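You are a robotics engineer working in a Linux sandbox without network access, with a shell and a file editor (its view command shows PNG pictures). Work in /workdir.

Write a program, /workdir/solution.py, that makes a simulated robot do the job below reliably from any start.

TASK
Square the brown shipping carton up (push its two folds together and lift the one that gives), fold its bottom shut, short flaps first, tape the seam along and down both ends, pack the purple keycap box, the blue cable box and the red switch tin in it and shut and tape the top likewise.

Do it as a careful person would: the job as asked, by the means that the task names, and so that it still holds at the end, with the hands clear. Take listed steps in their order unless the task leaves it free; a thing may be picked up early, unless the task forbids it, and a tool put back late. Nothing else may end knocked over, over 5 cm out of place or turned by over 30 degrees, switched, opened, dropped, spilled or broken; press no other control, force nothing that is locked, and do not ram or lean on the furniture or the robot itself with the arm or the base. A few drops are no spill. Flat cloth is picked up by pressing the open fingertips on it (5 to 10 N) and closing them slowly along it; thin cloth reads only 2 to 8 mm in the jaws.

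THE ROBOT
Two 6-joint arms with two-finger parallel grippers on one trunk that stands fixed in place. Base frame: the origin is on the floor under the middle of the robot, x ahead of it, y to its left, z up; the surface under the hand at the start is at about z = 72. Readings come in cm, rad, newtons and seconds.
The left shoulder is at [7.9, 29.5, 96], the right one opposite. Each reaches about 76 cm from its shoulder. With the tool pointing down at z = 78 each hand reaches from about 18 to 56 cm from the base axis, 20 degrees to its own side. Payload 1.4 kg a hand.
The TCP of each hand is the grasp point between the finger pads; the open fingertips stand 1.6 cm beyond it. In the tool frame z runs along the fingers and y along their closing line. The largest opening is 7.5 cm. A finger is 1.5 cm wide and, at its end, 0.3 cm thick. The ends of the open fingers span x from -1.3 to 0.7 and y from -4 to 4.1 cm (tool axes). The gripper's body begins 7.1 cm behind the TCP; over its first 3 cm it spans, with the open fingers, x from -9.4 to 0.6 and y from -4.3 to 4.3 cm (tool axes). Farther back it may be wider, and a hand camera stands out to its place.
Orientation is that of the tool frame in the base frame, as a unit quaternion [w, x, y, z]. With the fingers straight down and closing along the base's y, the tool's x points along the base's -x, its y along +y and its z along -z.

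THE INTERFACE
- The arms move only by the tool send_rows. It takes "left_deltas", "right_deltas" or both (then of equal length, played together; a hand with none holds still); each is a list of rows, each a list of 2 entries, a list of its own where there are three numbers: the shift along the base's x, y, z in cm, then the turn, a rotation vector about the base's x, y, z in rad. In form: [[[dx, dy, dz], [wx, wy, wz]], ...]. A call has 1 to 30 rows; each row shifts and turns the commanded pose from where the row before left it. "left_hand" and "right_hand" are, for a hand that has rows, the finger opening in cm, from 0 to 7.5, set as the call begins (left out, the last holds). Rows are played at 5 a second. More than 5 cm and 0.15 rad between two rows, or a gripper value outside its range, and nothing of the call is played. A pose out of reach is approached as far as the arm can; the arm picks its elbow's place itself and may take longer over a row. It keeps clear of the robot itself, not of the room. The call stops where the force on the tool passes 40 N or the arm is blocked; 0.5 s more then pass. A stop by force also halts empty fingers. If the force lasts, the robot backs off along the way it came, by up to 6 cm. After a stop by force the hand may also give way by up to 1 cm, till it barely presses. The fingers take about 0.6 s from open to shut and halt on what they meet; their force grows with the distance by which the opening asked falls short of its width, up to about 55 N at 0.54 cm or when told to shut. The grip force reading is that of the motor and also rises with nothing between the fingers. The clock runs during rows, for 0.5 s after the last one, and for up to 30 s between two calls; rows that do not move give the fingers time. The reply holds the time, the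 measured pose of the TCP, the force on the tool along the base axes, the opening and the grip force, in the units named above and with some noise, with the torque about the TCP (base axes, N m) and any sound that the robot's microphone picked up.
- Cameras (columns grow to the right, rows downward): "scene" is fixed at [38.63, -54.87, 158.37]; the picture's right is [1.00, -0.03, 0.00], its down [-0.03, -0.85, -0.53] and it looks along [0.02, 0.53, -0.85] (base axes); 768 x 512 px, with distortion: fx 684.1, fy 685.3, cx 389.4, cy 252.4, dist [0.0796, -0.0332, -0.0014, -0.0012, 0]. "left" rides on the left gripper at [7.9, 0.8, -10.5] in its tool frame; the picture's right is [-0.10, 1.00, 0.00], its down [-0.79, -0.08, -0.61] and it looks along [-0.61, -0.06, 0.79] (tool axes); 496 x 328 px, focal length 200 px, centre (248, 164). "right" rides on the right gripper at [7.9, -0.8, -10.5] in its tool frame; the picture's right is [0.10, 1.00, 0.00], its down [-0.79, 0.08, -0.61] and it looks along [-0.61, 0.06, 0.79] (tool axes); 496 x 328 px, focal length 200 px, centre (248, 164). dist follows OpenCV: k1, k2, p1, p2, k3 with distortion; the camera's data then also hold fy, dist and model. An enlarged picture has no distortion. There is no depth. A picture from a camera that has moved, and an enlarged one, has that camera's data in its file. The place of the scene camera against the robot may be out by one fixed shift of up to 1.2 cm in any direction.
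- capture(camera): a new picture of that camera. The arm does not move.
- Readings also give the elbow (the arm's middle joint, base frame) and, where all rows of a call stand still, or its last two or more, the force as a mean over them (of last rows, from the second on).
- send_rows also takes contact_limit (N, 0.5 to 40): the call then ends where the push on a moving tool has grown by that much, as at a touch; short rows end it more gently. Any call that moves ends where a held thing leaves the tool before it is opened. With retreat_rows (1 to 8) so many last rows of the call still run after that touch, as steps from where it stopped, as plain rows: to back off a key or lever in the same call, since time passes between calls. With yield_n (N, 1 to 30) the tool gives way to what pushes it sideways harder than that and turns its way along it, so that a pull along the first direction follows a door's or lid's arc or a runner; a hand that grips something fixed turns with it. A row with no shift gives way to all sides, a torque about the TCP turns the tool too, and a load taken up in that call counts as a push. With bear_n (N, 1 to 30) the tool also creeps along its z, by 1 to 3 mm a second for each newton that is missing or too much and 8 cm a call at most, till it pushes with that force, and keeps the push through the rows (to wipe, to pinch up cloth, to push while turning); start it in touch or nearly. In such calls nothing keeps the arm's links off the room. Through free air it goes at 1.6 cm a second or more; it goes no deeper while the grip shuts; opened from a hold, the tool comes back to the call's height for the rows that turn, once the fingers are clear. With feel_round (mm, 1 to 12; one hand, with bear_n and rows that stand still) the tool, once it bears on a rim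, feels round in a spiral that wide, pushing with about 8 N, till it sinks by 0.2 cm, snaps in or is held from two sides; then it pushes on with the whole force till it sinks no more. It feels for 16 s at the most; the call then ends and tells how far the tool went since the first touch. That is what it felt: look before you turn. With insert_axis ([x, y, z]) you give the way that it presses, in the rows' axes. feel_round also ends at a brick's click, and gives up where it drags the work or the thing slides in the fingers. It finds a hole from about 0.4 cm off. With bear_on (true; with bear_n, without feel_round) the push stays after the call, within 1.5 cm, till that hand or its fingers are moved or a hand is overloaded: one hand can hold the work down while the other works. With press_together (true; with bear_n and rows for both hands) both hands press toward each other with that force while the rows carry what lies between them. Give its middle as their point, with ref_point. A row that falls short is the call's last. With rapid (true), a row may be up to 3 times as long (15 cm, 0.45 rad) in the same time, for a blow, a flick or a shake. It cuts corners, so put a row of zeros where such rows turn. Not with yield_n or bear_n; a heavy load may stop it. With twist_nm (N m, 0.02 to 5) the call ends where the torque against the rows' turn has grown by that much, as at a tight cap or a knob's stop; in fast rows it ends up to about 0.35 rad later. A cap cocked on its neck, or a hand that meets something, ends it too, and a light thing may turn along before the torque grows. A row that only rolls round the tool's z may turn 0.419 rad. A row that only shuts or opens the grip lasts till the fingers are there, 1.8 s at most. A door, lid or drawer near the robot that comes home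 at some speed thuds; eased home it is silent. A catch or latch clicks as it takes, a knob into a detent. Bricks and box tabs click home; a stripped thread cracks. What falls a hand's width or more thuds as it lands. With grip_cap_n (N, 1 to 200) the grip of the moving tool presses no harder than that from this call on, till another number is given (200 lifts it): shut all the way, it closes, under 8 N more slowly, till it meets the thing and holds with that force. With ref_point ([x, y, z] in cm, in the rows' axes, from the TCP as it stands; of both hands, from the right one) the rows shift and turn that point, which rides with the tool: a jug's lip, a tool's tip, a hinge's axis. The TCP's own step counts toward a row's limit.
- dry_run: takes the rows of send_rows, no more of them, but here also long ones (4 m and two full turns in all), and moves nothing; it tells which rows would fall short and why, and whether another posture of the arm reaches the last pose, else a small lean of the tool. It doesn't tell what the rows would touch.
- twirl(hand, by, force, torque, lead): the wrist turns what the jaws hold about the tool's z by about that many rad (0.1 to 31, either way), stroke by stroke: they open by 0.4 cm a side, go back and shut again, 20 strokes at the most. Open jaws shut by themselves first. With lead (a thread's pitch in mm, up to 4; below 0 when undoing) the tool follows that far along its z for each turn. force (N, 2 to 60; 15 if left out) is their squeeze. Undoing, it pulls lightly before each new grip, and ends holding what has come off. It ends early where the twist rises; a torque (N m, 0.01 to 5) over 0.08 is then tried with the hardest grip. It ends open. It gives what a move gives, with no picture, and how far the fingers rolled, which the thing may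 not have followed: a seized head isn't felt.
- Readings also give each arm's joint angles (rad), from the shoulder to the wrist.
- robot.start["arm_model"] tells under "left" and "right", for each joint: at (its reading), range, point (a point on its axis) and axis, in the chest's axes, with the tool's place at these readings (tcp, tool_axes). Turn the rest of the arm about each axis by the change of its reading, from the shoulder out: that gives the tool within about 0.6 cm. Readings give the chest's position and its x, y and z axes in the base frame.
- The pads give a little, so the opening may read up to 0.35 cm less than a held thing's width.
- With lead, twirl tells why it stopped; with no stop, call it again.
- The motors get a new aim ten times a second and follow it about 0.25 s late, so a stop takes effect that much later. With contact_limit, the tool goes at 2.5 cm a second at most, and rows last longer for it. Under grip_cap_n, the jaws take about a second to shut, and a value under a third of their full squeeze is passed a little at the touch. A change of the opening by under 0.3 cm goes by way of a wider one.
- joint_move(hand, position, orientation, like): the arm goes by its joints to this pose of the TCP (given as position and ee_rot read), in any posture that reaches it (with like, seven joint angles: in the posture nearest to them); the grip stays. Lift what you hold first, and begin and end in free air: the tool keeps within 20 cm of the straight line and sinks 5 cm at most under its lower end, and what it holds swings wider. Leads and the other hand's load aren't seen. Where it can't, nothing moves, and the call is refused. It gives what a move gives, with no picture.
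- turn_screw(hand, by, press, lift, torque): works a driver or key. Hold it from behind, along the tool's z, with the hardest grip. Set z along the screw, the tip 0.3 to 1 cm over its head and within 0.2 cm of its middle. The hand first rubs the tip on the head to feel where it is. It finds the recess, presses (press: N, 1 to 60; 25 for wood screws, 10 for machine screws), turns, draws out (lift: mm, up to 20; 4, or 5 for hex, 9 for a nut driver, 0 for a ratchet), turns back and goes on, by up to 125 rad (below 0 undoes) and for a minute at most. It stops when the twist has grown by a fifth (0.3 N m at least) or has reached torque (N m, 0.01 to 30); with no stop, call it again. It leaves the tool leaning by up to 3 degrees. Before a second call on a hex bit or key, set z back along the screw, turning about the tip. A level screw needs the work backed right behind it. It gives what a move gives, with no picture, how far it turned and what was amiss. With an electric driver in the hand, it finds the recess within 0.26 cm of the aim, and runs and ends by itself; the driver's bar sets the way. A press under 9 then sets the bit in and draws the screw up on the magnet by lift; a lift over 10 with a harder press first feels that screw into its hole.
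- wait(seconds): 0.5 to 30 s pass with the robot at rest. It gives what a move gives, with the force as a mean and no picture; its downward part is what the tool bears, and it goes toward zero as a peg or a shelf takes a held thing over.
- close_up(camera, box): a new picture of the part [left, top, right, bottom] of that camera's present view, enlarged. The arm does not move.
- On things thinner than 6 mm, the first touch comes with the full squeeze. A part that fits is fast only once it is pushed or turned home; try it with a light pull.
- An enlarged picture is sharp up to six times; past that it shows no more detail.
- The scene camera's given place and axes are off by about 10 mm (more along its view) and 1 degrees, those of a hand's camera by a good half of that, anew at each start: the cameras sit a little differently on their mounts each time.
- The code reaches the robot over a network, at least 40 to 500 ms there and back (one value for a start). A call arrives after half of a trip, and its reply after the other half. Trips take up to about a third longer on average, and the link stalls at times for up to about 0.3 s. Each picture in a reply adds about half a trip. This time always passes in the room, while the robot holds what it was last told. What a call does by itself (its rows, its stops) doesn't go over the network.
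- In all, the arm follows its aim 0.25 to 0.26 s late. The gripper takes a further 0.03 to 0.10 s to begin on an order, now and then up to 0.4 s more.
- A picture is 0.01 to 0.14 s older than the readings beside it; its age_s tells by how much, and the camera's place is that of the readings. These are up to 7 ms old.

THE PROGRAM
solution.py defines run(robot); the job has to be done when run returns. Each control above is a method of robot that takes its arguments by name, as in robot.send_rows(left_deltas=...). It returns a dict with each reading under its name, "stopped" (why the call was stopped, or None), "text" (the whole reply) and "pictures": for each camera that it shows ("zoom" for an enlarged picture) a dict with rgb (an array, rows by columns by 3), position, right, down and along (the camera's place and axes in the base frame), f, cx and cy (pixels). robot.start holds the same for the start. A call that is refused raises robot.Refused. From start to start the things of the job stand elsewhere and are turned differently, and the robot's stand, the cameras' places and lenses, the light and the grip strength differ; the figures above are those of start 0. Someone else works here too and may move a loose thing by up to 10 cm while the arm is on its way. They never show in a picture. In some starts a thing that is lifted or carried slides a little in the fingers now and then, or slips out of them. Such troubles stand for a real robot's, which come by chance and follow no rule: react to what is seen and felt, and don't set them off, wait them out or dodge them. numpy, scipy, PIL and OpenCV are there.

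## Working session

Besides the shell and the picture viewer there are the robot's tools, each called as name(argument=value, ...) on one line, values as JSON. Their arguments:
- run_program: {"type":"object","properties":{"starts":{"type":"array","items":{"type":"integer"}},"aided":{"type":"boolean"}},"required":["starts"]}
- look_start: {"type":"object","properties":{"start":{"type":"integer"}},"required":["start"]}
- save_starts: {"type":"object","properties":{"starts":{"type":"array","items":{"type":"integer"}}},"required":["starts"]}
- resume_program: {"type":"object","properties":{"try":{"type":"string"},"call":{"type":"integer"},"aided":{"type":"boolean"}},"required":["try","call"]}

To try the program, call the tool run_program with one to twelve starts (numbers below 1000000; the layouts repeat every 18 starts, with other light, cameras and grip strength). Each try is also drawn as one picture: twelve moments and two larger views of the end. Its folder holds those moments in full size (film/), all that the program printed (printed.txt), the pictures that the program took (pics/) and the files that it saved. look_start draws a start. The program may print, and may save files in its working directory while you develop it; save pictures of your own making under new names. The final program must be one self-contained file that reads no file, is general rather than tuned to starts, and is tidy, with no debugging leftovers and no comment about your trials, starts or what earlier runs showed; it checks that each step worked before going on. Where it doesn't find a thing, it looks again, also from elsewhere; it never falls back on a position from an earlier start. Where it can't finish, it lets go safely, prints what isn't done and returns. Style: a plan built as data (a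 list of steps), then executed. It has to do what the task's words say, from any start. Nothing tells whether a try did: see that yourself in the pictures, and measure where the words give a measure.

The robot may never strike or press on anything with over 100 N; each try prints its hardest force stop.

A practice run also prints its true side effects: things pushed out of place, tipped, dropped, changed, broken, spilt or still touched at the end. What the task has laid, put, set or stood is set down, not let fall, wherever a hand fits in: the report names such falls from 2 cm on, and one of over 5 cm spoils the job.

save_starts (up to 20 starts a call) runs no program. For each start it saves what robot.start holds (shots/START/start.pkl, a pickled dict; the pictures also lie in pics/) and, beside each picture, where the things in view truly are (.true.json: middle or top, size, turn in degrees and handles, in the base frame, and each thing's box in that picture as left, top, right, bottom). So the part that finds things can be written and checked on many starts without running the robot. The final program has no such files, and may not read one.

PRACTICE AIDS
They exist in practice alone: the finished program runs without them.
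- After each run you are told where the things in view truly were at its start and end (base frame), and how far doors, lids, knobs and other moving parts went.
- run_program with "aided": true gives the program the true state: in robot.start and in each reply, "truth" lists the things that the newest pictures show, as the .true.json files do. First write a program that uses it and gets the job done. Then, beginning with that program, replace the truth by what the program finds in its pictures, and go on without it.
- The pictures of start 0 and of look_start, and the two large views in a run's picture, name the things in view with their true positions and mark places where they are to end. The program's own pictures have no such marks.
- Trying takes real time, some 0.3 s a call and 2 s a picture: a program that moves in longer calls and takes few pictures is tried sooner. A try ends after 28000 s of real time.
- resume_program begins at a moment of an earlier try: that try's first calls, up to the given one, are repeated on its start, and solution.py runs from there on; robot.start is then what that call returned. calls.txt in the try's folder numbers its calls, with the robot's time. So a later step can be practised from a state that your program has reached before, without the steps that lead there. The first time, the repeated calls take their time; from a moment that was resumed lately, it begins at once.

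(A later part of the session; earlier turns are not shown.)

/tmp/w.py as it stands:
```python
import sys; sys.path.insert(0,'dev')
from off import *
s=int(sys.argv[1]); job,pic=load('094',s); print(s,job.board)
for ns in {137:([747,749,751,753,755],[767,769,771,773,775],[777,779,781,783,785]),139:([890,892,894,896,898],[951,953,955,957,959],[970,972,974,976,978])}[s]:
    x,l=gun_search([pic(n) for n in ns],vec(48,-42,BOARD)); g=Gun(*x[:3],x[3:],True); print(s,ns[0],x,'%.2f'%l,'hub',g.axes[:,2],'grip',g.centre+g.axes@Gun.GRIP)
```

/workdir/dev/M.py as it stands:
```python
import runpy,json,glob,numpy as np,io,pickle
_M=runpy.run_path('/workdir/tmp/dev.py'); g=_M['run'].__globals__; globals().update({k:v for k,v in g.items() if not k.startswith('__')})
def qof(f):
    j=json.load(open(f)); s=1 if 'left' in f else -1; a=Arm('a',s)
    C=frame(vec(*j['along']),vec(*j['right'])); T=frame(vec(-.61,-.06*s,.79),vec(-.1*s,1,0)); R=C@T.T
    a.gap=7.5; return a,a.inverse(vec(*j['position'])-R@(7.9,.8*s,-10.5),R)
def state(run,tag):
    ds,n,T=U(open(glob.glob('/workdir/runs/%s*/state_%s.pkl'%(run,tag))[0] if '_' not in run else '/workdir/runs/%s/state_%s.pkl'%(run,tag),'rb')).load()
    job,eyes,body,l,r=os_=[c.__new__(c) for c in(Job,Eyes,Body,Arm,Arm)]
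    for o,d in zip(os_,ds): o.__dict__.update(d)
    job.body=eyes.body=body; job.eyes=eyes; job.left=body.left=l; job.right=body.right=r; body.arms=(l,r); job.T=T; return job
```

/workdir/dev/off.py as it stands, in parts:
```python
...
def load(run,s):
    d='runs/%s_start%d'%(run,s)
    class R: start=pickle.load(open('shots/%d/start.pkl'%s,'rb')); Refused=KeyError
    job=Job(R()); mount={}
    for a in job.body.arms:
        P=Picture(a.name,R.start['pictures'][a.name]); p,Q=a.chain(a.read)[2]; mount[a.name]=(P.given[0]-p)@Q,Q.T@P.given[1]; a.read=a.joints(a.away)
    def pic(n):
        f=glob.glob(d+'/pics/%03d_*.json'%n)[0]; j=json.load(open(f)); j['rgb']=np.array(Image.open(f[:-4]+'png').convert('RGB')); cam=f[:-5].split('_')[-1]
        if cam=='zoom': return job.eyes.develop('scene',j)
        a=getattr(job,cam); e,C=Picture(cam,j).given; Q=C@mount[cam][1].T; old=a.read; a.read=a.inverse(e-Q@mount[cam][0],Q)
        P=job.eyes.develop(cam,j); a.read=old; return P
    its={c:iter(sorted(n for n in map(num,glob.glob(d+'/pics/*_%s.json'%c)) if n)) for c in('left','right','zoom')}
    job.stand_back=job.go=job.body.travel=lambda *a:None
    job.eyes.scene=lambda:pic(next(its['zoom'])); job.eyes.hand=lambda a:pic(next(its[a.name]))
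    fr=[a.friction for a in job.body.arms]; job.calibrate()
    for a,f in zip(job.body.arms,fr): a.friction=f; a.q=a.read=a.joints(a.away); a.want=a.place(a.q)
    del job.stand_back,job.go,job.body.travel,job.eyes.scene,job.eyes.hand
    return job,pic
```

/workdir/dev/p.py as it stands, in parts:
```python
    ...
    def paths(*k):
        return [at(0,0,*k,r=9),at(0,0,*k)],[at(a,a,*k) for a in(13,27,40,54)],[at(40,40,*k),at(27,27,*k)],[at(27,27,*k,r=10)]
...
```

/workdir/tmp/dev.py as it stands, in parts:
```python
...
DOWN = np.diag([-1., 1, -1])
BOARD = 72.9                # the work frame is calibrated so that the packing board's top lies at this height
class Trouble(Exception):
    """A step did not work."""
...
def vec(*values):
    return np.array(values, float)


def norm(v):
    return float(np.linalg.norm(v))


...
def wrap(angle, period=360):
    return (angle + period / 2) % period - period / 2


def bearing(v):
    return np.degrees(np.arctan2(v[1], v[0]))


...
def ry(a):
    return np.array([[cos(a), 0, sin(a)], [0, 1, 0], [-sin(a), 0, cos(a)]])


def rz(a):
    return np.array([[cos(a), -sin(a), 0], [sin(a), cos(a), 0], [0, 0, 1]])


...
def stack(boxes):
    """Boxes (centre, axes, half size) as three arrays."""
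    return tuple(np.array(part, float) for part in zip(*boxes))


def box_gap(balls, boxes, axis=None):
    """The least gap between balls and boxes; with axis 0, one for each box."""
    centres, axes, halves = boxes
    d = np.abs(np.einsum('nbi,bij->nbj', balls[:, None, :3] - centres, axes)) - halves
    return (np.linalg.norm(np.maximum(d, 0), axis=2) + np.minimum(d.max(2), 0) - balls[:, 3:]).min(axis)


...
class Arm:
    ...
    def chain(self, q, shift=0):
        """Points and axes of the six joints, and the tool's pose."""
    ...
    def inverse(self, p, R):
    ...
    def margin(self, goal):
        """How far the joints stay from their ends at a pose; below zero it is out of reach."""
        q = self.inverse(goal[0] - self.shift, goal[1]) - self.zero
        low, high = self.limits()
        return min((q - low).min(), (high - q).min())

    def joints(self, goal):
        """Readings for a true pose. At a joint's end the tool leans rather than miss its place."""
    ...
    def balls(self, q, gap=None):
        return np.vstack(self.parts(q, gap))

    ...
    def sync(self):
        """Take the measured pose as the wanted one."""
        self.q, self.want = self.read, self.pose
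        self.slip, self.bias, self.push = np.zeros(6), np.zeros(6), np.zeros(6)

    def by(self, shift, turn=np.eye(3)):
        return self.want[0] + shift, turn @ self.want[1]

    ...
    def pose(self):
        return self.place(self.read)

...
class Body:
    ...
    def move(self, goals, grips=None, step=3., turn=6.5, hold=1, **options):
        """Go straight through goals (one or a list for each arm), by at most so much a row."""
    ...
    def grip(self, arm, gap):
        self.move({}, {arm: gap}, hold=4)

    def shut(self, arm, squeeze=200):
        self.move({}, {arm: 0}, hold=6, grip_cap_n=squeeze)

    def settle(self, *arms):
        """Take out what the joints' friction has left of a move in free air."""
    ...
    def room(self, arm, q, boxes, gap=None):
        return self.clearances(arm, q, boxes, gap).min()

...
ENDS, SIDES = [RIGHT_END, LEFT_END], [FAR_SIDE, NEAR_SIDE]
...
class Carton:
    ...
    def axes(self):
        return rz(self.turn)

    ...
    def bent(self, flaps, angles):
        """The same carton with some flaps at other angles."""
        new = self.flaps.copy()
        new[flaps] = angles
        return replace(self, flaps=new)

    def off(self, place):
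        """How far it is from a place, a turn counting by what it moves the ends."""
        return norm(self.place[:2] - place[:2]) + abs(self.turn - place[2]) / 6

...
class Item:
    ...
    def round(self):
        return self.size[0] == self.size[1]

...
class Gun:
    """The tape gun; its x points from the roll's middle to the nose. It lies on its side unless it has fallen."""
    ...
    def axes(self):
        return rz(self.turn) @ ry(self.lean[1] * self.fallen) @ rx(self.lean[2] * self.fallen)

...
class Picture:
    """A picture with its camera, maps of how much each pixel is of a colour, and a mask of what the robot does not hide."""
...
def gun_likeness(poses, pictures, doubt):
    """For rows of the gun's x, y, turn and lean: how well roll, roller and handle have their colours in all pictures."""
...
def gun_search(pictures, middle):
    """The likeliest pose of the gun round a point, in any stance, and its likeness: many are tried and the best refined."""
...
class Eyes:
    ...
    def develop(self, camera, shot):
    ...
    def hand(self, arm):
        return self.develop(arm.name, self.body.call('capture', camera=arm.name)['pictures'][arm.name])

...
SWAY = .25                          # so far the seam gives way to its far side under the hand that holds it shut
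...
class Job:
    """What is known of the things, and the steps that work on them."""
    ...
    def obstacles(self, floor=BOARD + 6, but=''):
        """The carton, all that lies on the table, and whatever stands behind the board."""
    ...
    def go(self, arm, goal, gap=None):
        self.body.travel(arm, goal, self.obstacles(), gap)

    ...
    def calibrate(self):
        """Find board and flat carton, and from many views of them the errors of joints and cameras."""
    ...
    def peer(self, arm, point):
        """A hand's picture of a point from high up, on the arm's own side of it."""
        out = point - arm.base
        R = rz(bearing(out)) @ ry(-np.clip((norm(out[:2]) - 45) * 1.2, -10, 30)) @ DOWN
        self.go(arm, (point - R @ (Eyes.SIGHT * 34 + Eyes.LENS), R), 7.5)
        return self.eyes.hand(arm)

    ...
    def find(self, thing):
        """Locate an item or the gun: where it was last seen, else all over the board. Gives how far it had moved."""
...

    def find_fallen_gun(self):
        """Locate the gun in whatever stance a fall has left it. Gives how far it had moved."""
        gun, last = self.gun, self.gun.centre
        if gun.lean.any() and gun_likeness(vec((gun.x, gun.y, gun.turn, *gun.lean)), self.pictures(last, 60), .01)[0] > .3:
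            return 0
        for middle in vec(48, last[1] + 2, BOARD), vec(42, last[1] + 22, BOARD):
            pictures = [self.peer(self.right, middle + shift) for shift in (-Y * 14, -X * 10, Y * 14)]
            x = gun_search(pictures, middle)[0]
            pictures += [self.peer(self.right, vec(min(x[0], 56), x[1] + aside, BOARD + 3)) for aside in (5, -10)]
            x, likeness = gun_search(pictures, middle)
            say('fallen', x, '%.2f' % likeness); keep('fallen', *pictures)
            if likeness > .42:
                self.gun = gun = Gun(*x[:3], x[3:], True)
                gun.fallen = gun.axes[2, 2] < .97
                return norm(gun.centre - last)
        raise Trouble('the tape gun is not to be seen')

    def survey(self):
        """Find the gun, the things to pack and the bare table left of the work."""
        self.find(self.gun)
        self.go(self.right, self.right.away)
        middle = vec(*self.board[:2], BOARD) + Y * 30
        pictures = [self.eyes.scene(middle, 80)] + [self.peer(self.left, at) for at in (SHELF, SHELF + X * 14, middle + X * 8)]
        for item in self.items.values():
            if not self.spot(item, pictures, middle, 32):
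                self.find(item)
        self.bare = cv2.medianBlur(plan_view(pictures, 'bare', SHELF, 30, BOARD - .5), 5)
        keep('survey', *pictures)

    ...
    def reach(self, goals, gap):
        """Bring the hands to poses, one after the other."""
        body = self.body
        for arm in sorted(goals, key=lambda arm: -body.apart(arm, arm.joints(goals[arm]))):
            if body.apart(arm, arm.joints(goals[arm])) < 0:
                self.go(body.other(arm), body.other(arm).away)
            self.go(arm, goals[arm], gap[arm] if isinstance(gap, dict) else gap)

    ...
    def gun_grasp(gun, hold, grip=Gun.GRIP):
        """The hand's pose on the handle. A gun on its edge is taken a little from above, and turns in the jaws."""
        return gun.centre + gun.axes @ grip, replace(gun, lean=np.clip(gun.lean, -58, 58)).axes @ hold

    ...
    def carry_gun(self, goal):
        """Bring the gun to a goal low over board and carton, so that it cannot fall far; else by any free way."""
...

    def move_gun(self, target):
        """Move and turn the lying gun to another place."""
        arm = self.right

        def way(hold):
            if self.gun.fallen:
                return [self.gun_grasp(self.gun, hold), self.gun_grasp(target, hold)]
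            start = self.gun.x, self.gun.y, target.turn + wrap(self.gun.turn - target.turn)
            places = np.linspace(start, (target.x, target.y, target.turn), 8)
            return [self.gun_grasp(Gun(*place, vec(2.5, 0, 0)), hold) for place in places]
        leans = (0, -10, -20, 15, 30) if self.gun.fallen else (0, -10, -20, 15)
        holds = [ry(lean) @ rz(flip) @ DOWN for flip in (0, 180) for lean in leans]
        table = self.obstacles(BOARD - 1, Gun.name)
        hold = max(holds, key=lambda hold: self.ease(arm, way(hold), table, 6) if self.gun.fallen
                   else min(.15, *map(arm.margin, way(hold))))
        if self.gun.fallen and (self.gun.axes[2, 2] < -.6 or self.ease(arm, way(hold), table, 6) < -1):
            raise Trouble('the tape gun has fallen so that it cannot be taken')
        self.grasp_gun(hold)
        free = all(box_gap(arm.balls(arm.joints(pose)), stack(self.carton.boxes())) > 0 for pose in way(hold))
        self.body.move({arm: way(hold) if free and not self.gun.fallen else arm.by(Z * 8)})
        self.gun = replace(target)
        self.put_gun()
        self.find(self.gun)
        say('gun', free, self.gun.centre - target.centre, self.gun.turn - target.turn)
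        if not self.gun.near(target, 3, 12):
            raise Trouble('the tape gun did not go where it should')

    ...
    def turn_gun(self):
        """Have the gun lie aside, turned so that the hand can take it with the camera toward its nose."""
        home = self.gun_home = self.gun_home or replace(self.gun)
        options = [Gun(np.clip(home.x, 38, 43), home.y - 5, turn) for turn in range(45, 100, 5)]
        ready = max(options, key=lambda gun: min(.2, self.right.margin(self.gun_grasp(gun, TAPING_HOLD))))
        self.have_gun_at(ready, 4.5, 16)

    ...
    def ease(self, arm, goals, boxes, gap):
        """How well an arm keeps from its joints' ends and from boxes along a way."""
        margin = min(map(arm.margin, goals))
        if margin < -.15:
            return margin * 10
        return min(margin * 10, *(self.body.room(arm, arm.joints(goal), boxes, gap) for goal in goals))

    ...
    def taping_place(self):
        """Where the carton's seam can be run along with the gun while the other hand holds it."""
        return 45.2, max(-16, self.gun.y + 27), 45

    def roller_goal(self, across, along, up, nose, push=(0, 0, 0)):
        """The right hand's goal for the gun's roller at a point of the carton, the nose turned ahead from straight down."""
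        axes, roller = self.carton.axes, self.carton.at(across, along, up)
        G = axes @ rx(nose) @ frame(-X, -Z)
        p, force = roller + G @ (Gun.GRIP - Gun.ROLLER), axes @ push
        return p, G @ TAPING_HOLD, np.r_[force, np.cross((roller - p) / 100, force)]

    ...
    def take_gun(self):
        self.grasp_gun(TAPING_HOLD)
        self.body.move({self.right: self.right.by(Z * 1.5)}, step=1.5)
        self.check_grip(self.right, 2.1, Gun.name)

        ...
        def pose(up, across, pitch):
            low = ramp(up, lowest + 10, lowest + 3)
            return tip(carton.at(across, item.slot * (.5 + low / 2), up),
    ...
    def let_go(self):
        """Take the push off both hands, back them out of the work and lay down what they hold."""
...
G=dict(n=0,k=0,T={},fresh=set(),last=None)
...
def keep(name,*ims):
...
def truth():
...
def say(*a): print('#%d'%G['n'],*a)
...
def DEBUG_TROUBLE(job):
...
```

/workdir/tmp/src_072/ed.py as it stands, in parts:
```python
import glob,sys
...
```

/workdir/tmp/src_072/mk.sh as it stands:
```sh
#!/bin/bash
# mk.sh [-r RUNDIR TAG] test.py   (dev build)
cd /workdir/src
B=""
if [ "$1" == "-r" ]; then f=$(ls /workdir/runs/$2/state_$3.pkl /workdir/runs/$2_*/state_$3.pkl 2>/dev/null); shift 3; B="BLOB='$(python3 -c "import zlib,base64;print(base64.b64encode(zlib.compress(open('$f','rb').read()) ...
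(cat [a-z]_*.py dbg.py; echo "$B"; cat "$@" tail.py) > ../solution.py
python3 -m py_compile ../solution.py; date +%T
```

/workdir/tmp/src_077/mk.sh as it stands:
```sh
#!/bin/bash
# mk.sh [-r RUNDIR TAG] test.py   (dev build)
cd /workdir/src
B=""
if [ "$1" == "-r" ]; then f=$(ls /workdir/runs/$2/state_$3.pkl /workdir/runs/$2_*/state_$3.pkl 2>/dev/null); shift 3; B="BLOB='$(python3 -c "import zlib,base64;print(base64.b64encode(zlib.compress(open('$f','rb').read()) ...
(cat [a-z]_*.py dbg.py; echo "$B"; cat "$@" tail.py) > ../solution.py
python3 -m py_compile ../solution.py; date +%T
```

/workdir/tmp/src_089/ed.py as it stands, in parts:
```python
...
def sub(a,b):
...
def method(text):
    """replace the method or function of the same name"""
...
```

```bash
cd /workdir && python3 - <<'E'
s=open('dev/off.py').read()
s=s.replace("; a.read=a.joints(a.away)\n    def pic","\n    def pic").replace("    job.eyes.scene=lambda","    job.stand_back=lambda:[setattr(a,'read',a.joints(a.away)) for a in job.body.arms]\n    job.eyes.scene=lambda")
s=s.replace("        P=job.eyes.develop(cam,j)","        err=norm(a.chain(a.read)[2][0]-(e-Q@mount[cam][0])); assert err<.3,(n,err,a.read)\n        P=job.eyes.develop(cam,j)")
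open('dev/off.py','w').write(s)
E
(timeout 400 python3 /tmp/w.py 137 & timeout 400 python3 /tmp/w.py 139; wait) 2>&1 | tail -9 | cut -c1-200
```

```text
  File "/tmp/w.py", line 3, in <module>
    s=int(sys.argv[1]); job,pic=load('094',s); print(s,job.board)
                                ~~~~^^^^^^^^^
  File "/workdir/dev/off.py", line 24, in load
    fr=[a.friction for a in job.body.arms]; job.calibrate()
                                            ~~~~~~~~~~~~~^^
  File "/workdir/tmp/dev.py", line 1100, in calibrate
    raise Trouble('the cameras do not agree on where the carton lies')
<run_path>.Trouble: the cameras do not agree on where the carton lies
```

```bash
cd /workdir && cat > /tmp/w2.py <<'E'
import sys; sys.path.insert(0,'dev')
from off import *
import off
print(json.load(open('runs/094_start137/pics/000_left.json'))['position'])
f0=M.g['fit_edges']
def fe(*a,**k):
    r=f0(*a,**k); print('%.2f'%r.share,r.count,end=' | '); return r
M.g['fit_edges']=fe
ff=Job.find_flat
class R: start=pickle.load(open('shots/137/start.pkl','rb')); Refused=KeyError
job=Job(R())
for a in job.body.arms:
    P=Picture(a.name,R.start['pictures'][a.name]); p,Q=a.chain(a.read)[2]; print((P.given[0]-p)@Q,a.read*10,a.inverse(p,Q)*10)
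try: load('094',137)
except Exception as e: print(e)
E
python3 /tmp/w2.py 2>&1 | tail; sed -n '/    def inverse/,/return/p' tmp/dev.py | tail -12
```

```text
[20.07, 44.61, 110.84]
[  7.9   0.8 -10.6] [ 4.8  1.  16.3 14.1  0.1  4.8] [ 4.8  1.  16.3 14.1  0.1  4.8]
[  7.9  -0.8 -10.5] [ 2.7  4.4 14.4 12.6  0.1  2.6] [ 2.7  4.4 14.4 12.6  0.1  2.6]
0.93 214 | 0.94 93 | 0.93 92 | 0.90 104 | 0.91 104 | 0.79 90 | 0.89 66 | 0.97 70 | 0.87 89 | 0.95 82 | 0.88 79 | 0.91 1374 | the cameras do not agree on where the carton lies
    def inverse(self, p, R):
        w = p - R @ (4.4, 0, 16.63) - self.base
        M = rz(-bearing(w)) @ R @ ry(-90)
        pitch = (np.arctan2(-M[2, 0], M[0, 0]) + 2) % (2 * np.pi) - 2
        out, up = np.hypot(w[0], w[1]) - 2 - 7.4 * np.cos(pitch), w[2] + 7.4 * np.sin(pitch)
        upper, fore = 26.4, np.hypot(24.5, 6)
        bend = np.arccos(np.clip((out ** 2 + up ** 2 - upper ** 2 - fore ** 2) / (2 * upper * fore), -1, 1))
        shoulder = np.arctan2(out, up) - np.arctan2(fore * np.sin(bend), upper + fore * np.cos(bend))
        elbow = bend + np.arctan2(6, 24.5)
        return vec(np.arctan2(w[1], w[0]), shoulder, elbow, pitch + np.pi / 2 - shoulder - elbow,
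```

```bash
cd /workdir && sed -i "s/\[setattr(a,'read',a.joints(a.away)) for a in job.body.arms\]/[setattr(a,k,a.joints(a.away)) for a in job.body.arms for k in('read','q')]; job.viewpoints=lambda a,*_:[a.q]*8/; s/del job.stand_back,/del job.viewpoints,job.stand_back,/" dev/off.py; (timeout 400 python3 /tmp/w.py 137 & timeout 400 python3 /tmp/w.py 139; wait) 2>&1 | tail -9 | cut -c1-200; sed -n '/^def begin/,/^def [a-z]/p;/^def save/,/^def [a-z]/p' src/dbg.py | cut -c1-220; cat src/t1.py
```

```text
137 [ 48.3 -19.6  -0.9]
137 747 [ 60.3 -40.5 158.2   3.2 -24.5 -94.2] 0.46 hub [-0.4 -0.9 -0.1] grip [ 68.3 -43.6  77.9]
137 767 [ 63.3 -41.  159.7   2.4 -16.2 -88.1] 0.35 hub [-0.3 -0.9  0. ] grip [ 71.5 -43.6  78.3]
137 777 [ 62.3 -41.5 156.9   2.8 -23.6 -90. ] 0.35 hub [-0.4 -0.9  0. ] grip [ 70.3 -44.6  77.7]
139 [ 41.8 -20.8   1.1]
139 890 [  54.6  -45.   126.     2.7  -22.5 -100.5] 0.50 hub [-0.8 -0.5 -0.2] grip [ 59.5 -52.   77.8]
139 951 [ 59.1 -42.  143.2   2.4 -22.3 -89.9] 0.47 hub [-0.6 -0.8  0. ] grip [ 66.2 -46.9  77.5]
139 970 [ 58.7 -41.6 142.8   2.8 -23.5 -91.5] 0.41 hub [-0.6 -0.8 -0. ] grip [ 65.7 -46.6  77.7]
def save(job,tag):
    ov=job.eyes.overview; ov.rgb=ov.chroma=ov.free=None; ov.light=np.zeros(ov.light.shape,'uint8')
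    dump('state_%s.pkl'%tag,([flat(o) for o in(job,job.eyes,job.body,job.left,job.right)],G['n'],G['T'])); say('SAVED',tag,'%ds'%time.process_time())
def begin(robot):
def begin(robot):
    if 'BLOB' not in globals(): return Job(robot)
    import io
    ds,G['n'],G['T']=U(io.BytesIO(zlib.decompress(base64.b64decode(BLOB)))).load()
    job,eyes,body,l,r=os_=[c.__new__(c) for c in(Job,Eyes,Body,Arm,Arm)]
    for o,d in zip(os_,ds): o.__dict__.update(d)
    job.body=eyes.body=body; job.eyes=eyes; job.left=body.left=l; job.right=body.right=r; body.arms=(l,r); body.robot=robot
    vars(job).setdefault('on_its_way',None); vars(job).setdefault('handled',set()); vars(job).setdefault('shapes',[]); body.call('wait',seconds=.5); return job
def DEBUG_SPOT(thing,fit):
    t=G['T'].get(thing.name,G['T'].get('red '+thing.name,{}))
    if fit is None: say('spot',thing.name,'none'); return
    bad=fit.share<.75 or (t and norm(fit.x[:2]-vec(*t['centre'][:2])-(rz(t['yaw'])[:2,:2]@(3.25,.78) if 'gun' in thing.name else 0))>1.1)
    if bad or G.get('v'): say('spot',thing.name[:4],fit.x,'%.2f'%fit.share,fit.count,t.get('centre'),t.get('yaw')); keep(thing.name[:4])
def DEBUG_CARTON(c,fit,pics):
    say('see',c.centre,'%d w%d'%(c.turn,c.corner),c.flaps.round(),'%.2f'%fit.share,fit.count,truth()); keep('c%d'%G['n'])
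def DEBUG_TROUBLE(job):
    import traceback,sys
    e=sys.exc_info()[1]; G.setdefault('tr',[]).append('#%d %s %s'%(G['n'],str(e)[:90],[(f.name,f.lineno) for f in traceback.extract_tb(e.__traceback__)[1:4]]))
    say('TROUBLE',G['tr'][-1],truth()); keep('fail%d'%G['n'],job.eyes.scene(vec(42,-10,BOARD),90),*map(job.eyes.hand,job.body.arms))
    if len(G['tr'])>=G.get('max',5): raise RuntimeError('too many troubles')
def steps(robot,first=0,last=99):
def run(robot): G['max']=4; steps(robot)
```

```bash
cd /workdir && cat > /tmp/w.py <<'E'
import sys; sys.path.insert(0,'dev')
from off import *
job=state('089_start243',21); arm=job.right; job.carton=replace(job.carton,x=45.5,y=-16.3,turn=45); job.left.q=job.left.read=job.left.joints(job.left.away)
for board,x in (((48.3,-19.6,-.9),(62.3,-41.5,157,2.8,-23.6,-90)),((48.3,-19.6,-.9),(60.3,-40.5,158,3.2,-24.5,-94)),((41.8,-20.8,1.1),(59,-42,143,2.6,-23,-90)),((41.8,-20.8,1.1),(54.6,-45,126,2.7,-22.5,-100))):
    job.board=vec(*board); g=job.gun=Gun(*x[:3],vec(*x[3:]),True); table=job.obstacles(BOARD-1,Gun.name); print(x[:3],'roller',g.centre+g.axes@Gun.ROLLER)
    for flip in 0,180:
        o=[]
        for lean in(-50,-35,-20,0,15,30,45):
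            p=job.gun_grasp(g,ry(lean)@rz(flip)@DOWN); o.append('%d: m%.2f r%.1f'%(lean,arm.margin(p),job.body.room(arm,arm.joints(p),table,6)))
        print('  ',flip,' | '.join(o))
job.board=vec(48.3,-19.6,0); target=Gun(42,-52,70); holds=[ry(lean) @ rz(flip) @ DOWN for flip in (0, 180) for lean in (0,-10,-20,15,30)]
for lean in ((2.7,-23,-90),(2.7,-10,90)):
  for xy in((44,-44),(48,-44),(52,-44),(48,-50)):
    o=[]
    for turn in range(0,360,20):
        g=Gun(*xy,turn,vec(*lean),True); o.append(max(job.ease(arm,[job.gun_grasp(g,h),job.gun_grasp(target,h)],table,6) for h in holds))
    print(lean[2],xy,np.round(o).astype(int))
E
python3 /tmp/w.py
```

```text
(62.3, -41.5, 157) roller [ 55.9 -38.8  88. ]
   0 -50: m-1.19 r2.8 | -35: m-1.01 r3.3 | -20: m-0.76 r3.1 | 0: m-1.07 r2.7 | 15: m-0.71 r2.1 | 30: m-0.36 r2.1 | 45: m-0.14 r2.1
   180 -50: m-1.13 r-3.3 | -35: m-0.95 r0.2 | -20: m-0.69 r1.8 | 0: m-0.49 r2.1 | 15: m-0.49 r2.1 | 30: m-0.49 r2.1 | 45: m-0.49 r2.1
(60.3, -40.5, 158) roller [ 53.9 -38.3  88.5]
   0 -50: m-1.20 r3.6 | -35: m-1.02 r3.7 | -20: m-0.78 r4.3 | 0: m-1.04 r4.1 | 15: m-0.74 r2.4 | 30: m-0.38 r2.4 | 45: m-0.15 r2.4
   180 -50: m-1.14 r-3.1 | -35: m-0.96 r-0.7 | -20: m-0.71 r0.5 | 0: m-0.49 r2.3 | 15: m-0.49 r2.4 | 30: m-0.49 r2.4 | 45: m-0.39 r2.4
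(59, -42, 143) roller [ 53.4 -37.8  87.8]
   0 -50: m-1.16 r3.8 | -35: m-0.95 r4.6 | -20: m-0.77 r3.4 | 0: m-0.80 r2.1 | 15: m-0.37 r1.9 | 30: m-0.10 r1.6 | 45: m0.05 r1.5
   180 -50: m-1.11 r-3.7 | -35: m-0.88 r-1.8 | -20: m-0.54 r-0.7 | 0: m-0.49 r1.4 | 15: m-0.49 r1.9 | 30: m-0.49 r1.6 | 45: m0.38 r1.5
(54.6, -45, 126) roller [ 49.6 -39.8  87.7]
   0 -50: m-1.13 r1.2 | -35: m-0.87 r-3.5 | -20: m-1.00 r-2.5 | 0: m-0.45 r2.3 | 15: m-0.09 r2.2 | 30: m0.10 r2.2 | 45: m0.21 r2.2
   180 -50: m-1.08 r-4.0 | -35: m-0.79 r-3.6 | -20: m-0.49 r-1.5 | 0: m-0.49 r1.1 | 15: m0.05 r2.2 | 30: m0.59 r2.2 | 45: m0.85 r2.2
-90 (44, -44) [ 2  2  2  2  2  2  2  2  2 -5 -5 -5 -6 -6 -6 -2  0  2]
-90 (48, -44) [ 2  2  2  2  2  2  2  2  0 -5 -5 -5 -6 -6 -6 -3 -2  1]
-90 (52, -44) [ 2  2  2  2  2  2  2  2 -5 -5 -5 -5 -5 -6 -6 -6 -2  1]
-90 (48, -50) [ 2  2  2  2  2  2  2  2 -5 -5 -5 -5 -6 -6 -6 -2  1  2]
90 (44, -44) [-1 -1 -6 -6 -5 -4 -3 -1 -1 -1 -1 -1 -1 -1 -1 -1 -1 -1]
90 (48, -44) [-1 -2 -6 -6 -6 -5 -3 -5 -1 -1 -1 -1 -1 -1 -1 -1 -1 -1]
90 (52, -44) [-1 -2 -6 -6 -6 -5 -5 -5 -1 -1 -1 -1 -1 -1 -1 -1 -1 -1]
90 (48, -50) [-1 -6 -7 -6 -5 -5 -4 -5 -1 -1 -1 -1 -1 -1 -1 -1 -1 -1]
```

```bash
cd /workdir && cat > /tmp/e.py <<'E'
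from ed import *
sub('''    def move_gun(self, target):
''','''    def fallen_hold(self, gun, target):
        """The best hold on the handle to lay a fallen gun at a target, and how easy it is."""
        table = self.obstacles(BOARD - 1, Gun.name)
        holds = [ry(lean) @ rz(flip) @ DOWN for flip in (0, 180) for lean in (0, -10, -20, 15, 30)]
        eases = [self.ease(self.right, [self.gun_grasp(gun, hold), self.gun_grasp(target, hold)], table, 6) for hold in holds]
        return holds[np.argmax(eases)], max(eases)

    def tow_gun(self, target):
        """Take a gun that stands on its edge by its top and pull it round, so that its handle comes within reach."""
        arm, body = self.right, self.body

        def grasp(gun, pitch, flip, short=0):
            top = max(gun.axes @ (Gun.ROLLER + (-.4, .4, -.2)), Z * 4, key=lambda point: point[2])
            R = rz(bearing(gun.axes[:, 2]) + flip) @ ry(pitch) @ DOWN
            return gun.centre + top - R[:, 2] * short, R

        def way(turn, *hold):
            places = np.linspace((self.gun.x, self.gun.y, self.gun.turn), (47, target.y + 6, self.gun.turn + turn), 7)
            return [grasp(Gun(*place, self.gun.lean + (.6, 0, 0), True), *hold) for place in places]
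        eases = {turn: self.fallen_hold(replace(self.gun, x=47, y=target.y + 6, turn=self.gun.turn + turn), target)[1]
                 for turn in range(-140, 141, 20)}
        table = self.obstacles(BOARD - 1, Gun.name)

        def merit(plan):
            turn, *hold = plan
            poses = way(*plan)
            roll = box_gap(arm.balls(arm.joints(poses[0]), 7.5), stack([(self.gun.centre, self.gun.axes, (5, 5, 1.5))]))
            return min(1.5, roll, eases[turn - 20], eases[turn + 20], self.ease(arm, poses[::2], table, 7.5)) - abs(turn) / 200
        turn, *hold = max(((turn, pitch, flip) for turn in range(-120, 121, 20) for pitch in (0, -15, 15, -30, 30, -45, 45)
                           for flip in (90, -90)), key=merit)
        if merit((turn, *hold)) < -1.5:
            raise Trouble('the tape gun stands out of reach')
        self.go(arm, grasp(self.gun, *hold, 8), 7.5)
        self.see_gun_closely()
        say('tow', turn, hold, '%.1f' % merit((turn, *hold)), truth()); keep('tow', self.eyes.hand(arm))
        body.move({arm: grasp(self.gun, *hold, 4)}, step=2)
        body.settle(arm)
        body.move({arm: grasp(self.gun, *hold)}, step=.8)
        body.shut(arm)
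        say('tow gap', arm.gap); keep('tow', self.eyes.hand(arm))
        if arm.gap > 2:
            body.move({arm: way(turn, *hold)}, step=1, turn=3)
        keep('tow', self.eyes.hand(arm))
        body.grip(arm, 7.5)
        body.move({arm: arm.by(arm.pose[1][:, 2] * -8)}, step=2)
        self.gun = Gun(47, target.y + 6, 0, fallen=True)
        self.find(self.gun)

    def move_gun(self, target):
''')
sub('''        leans = (0, -10, -20, 15, 30) if self.gun.fallen else (0, -10, -20, 15)
        holds = [ry(lean) @ rz(flip) @ DOWN for flip in (0, 180) for lean in leans]
        table = self.obstacles(BOARD - 1, Gun.name)
        hold = max(holds, key=lambda hold: self.ease(arm, way(hold), table, 6) if self.gun.fallen
                   else min(.15, *map(arm.margin, way(hold))))
        if self.gun.fallen and (self.gun.axes[2, 2] < -.6 or self.ease(arm, way(hold), table, 6) < -1):
            raise Trouble('the tape gun has fallen so that it cannot be taken')
''','''        if abs(self.gun.axes[2, 2]) < .5 and self.fallen_hold(self.gun, target)[1] < -1:
            self.tow_gun(target)
        if self.gun.fallen:
            hold, ease = self.fallen_hold(self.gun, target)
            if ease < -1 or self.gun.axes[2, 2] < -.6:
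                raise Trouble('the tape gun has fallen so that it cannot be taken')
        else:
            holds = [ry(lean) @ rz(flip) @ DOWN for flip in (0, 180) for lean in (0, -10, -20, 15)]
            hold = max(holds, key=lambda hold: min(.15, *map(arm.margin, way(hold))))
''')
method('''    def find_fallen_gun(self):
        """Locate the gun in whatever stance a fall has left it. Gives how far it had moved."""
        gun, last, found = self.gun, self.gun.centre, []
        if gun.lean.any() and gun_likeness(vec((gun.x, gun.y, gun.turn, *gun.lean)), self.pictures(last, 60), .01)[0] > .25:
            return 0
        for middle in vec(48, last[1] + 2, BOARD), vec(42, last[1] + 22, BOARD):
            pictures = [self.peer(self.right, middle + shift) for shift in (-Y * 14, -X * 10, Y * 14)]
            x = gun_search(pictures, middle)[0]
            pictures += [self.peer(self.right, vec(min(x[0], 56), x[1] + aside, BOARD + 3)) for aside in (5, -10)]
            found.append((*gun_search(pictures, middle), pictures))
            x, likeness, self.gun_views = max(found, key=lambda finding: finding[1])
            say('fallen', x, '%.2f' % likeness, G['T'].get('red tape gun', {}).get('centre')); keep('fallen', pictures[-1])
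            if likeness > .42:
                break
        if likeness < .28:
            raise Trouble('the tape gun is not to be seen')
        self.gun = gun = Gun(*x[:3], x[3:], True)
        gun.fallen = gun.axes[2, 2] < .97
        return norm(gun.centre - last)

    def see_gun_closely(self):
        """Refine the fallen gun's pose with a picture from the hand that hovers over it."""
        x = gun_search(self.gun_views + [self.eyes.hand(self.right)] * 3, self.gun.centre)[0]
        seen = Gun(*x[:2], self.gun.turn + wrap(x[2] - self.gun.turn), x[3:], True)
        say('closely', x)
        if norm(seen.centre - self.gun.centre) < 5 and np.abs(seen.axes - self.gun.axes).max() < .5:
            self.gun = seen
''')
E
cd src && PYTHONPATH=.:$PYTHONPATH python3 /tmp/e.py; grep -n "gun_home" e_job.py; sed -i '0,/self.gun_home = /s//self.gun_home = self.gun_views = /' e_job.py; grep -n "gun_home" e_job.py
cat > t6.py <<'E'
def run(robot):
    G['max']=5; job=Job(robot); job.calibrate(); job.find(job.gun); job.turn_gun(); arm,body=job.right,job.body; t0=time.time()
    for k in range(2):
        job.take_gun(); flat_=job.carton
        job.carton=replace(flat_,x=45.2,y=job.taping_place()[1],turn=45,stance='upright',corner=90).bent(ENDS+SIDES,90)
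        play=body.play; body.play=lambda paths,*a,**o:play({m:p[:30] for m,p in paths.items()},*a,**o)
        job.carry_gun(job.roller_goal(SWAY,-15.5,-6.3,15)); del body.play; arm.sync(); job.carton=flat_
        arm.load=None; body.grip(arm,7.5); say('DROPPED'); job.let_go()
        ok=False
        for _ in range(2):
            try:
                job.find(job.gun); g=job.gun; print('drop',k,np.round([g.x,g.y,g.turn,*g.lean]),end=' ')
                if abs(g.axes[2,2])<.5 and not _:
                    job.tow_gun(Gun(42,job.gun_home.y-5,70)); g=job.gun; print('towed',np.round([g.x,g.y,g.turn,*g.lean]),end=' ')
                job.turn_gun(); ok=True; print('OK'); break
            except Exception as e:
                print('T',repr(e)[:70]); DEBUG_TROUBLE(job); job.let_go()
        if not ok or G['n']>190: return
E
./mk.sh t6.py; cd ..; cp solution.py tmp/dev.py; cp tmp/solution_094.py solution.py; cat > /tmp/w.py <<'E'
import sys,time; sys.path.insert(0,'dev')
from off import *
job=state('089_start243',21); arm=job.right; job.carton=replace(job.carton,x=45.5,y=-16.3,turn=45); job.left.q=job.left.read=job.left.joints(job.left.away)
M.g['say']=print; M.g['truth']=lambda:''
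class Stop(Exception): pass
def stop(*a,**k): raise Stop
job.go=lambda a,p,g:print('hover',p[0],p[1][:,2],p[1][:,0],'m%.2f'%a.margin(p)); job.see_gun_closely=lambda:0; job.eyes.hand=stop
for board,x in (((48.3,-19.6,-.9),(62.3,-41.5,157,2.8,-23.6,-90)),((41.8,-20.8,1.1),(59,-42,143,2.6,-23,-90)),((41.8,-20.8,1.1),(54.6,-45,126,2.7,-22.5,-100)),((41.8,-20.8,1.1),(54.6,-45,210,2.7,-22.5,-90))):
    job.board=vec(*board); job.gun=Gun(*x[:3],vec(*x[3:]),True); t=time.time()
    try: job.tow_gun(Gun(42,-55,70))
    except Stop: print('%.1fs'%(time.time()-t))
E
python3 /tmp/w.py 2>&1 | tail -14
```

```text
22:        self.board = self.carton = self.bare = self.taken_from = self.on_its_way = self.gun_home = self.gun_hold = None
22:        self.board = self.carton = self.bare = self.taken_from = self.on_its_way = self.gun_home = self.gun_views = self.gun_hold = None
21:25:15
hover [ 52.5 -37.1  94.4] [ 0.5 -0.2 -0.9] [-0.8  0.3 -0.5] m0.72
tow -40 [-30, 90] 1.3 
0.8s
hover [ 52.  -36.5  95. ] [ 0.2 -0.2 -1. ] [-0.8  0.6 -0.3] m0.23
tow -20 [-15, 90] 1.4 
0.8s
hover [ 49.9 -39.9  95.2] [ 0.  0. -1.] [-0.5  0.8  0. ] m-0.29
tow 0 [0, 90] 1.5 
0.9s
hover [ 46.8 -49.3  95. ] [ 0.2  0.1 -1. ] [-0.8 -0.5 -0.3] m0.22
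tow -100 [-15, 90] 1.0 
0.8s
```

```bash
cd /workdir && cat > /tmp/e.py <<'E'
from ed import *
sub('''            poses = way(*plan)
            roll = box_gap(arm.balls(arm.joints(poses[0]), 7.5), stack([(self.gun.centre, self.gun.axes, (5, 5, 1.5))]))
            return min(1.5, roll, eases[turn - 20], eases[turn + 20], self.ease(arm, poses[::2], table, 7.5)) - abs(turn) / 200
''','''            poses = way(*plan)[::2] + [grasp(self.gun, *hold, 8)]
            roll = box_gap(arm.balls(arm.joints(poses[0]), 7.5), stack([(self.gun.centre, self.gun.axes, (5, 5, 1.5))]))
            return min(1.5, roll, eases[turn - 20], eases[turn + 20], self.ease(arm, poses, table, 7.5)) - abs(turn) / 200
''')
sub("self.on_its_way = self.gun_home = self.gun_views = self.gun_hold = None","self.on_its_way = None\n        self.gun_home = self.gun_views = self.gun_hold = None")
E
cd src && PYTHONPATH=.:$PYTHONPATH python3 /tmp/e.py; ./mk.sh t6.py; cd ..; cp solution.py tmp/dev.py; python3 /tmp/w.py 2>&1 | grep -v 's$' | tail -8; grep -c "^import.*time\|, *time" solution.py; sed -n '/    def survey/,/^$/p' tmp/solution_094.py | cut -c1-130
```

```text
21:28:33
hover [ 52.5 -37.1  94.4] [ 0.5 -0.2 -0.9] [-0.8  0.3 -0.5] m0.72
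tow -40 [-30, 90] 1.3 
hover [ 52.  -36.5  95. ] [ 0.2 -0.2 -1. ] [-0.8  0.6 -0.3] m0.23
tow -20 [-15, 90] 1.4 
hover [ 48.8 -38.1  95. ] [ 0.1 -0.2 -1. ] [-0.5  0.8 -0.3] m0.32
tow 0 [-15, 90] 1.5 
hover [ 46.8 -49.3  95. ] [ 0.2  0.1 -1. ] [-0.8 -0.5 -0.3] m0.22
tow -100 [-15, 90] 1.0 
1
    def survey(self):
        """Find the gun, the things to pack and the bare table left of the work."""
        self.find(self.gun)
        self.go(self.right, self.right.away)
        middle = vec(*self.board[:2], BOARD) + Y * 30
        pictures = [self.eyes.scene(middle, 80)] + [self.peer(self.left, at) for at in (SHELF, SHELF + X * 14, middle + X * 8)]
        for item in self.items.values():
            if not self.spot(item, pictures, middle, 32):
                self.find(item)
        self.bare = cv2.medianBlur(plan_view(pictures, 'bare', SHELF, 30, BOARD - .5), 5)
```

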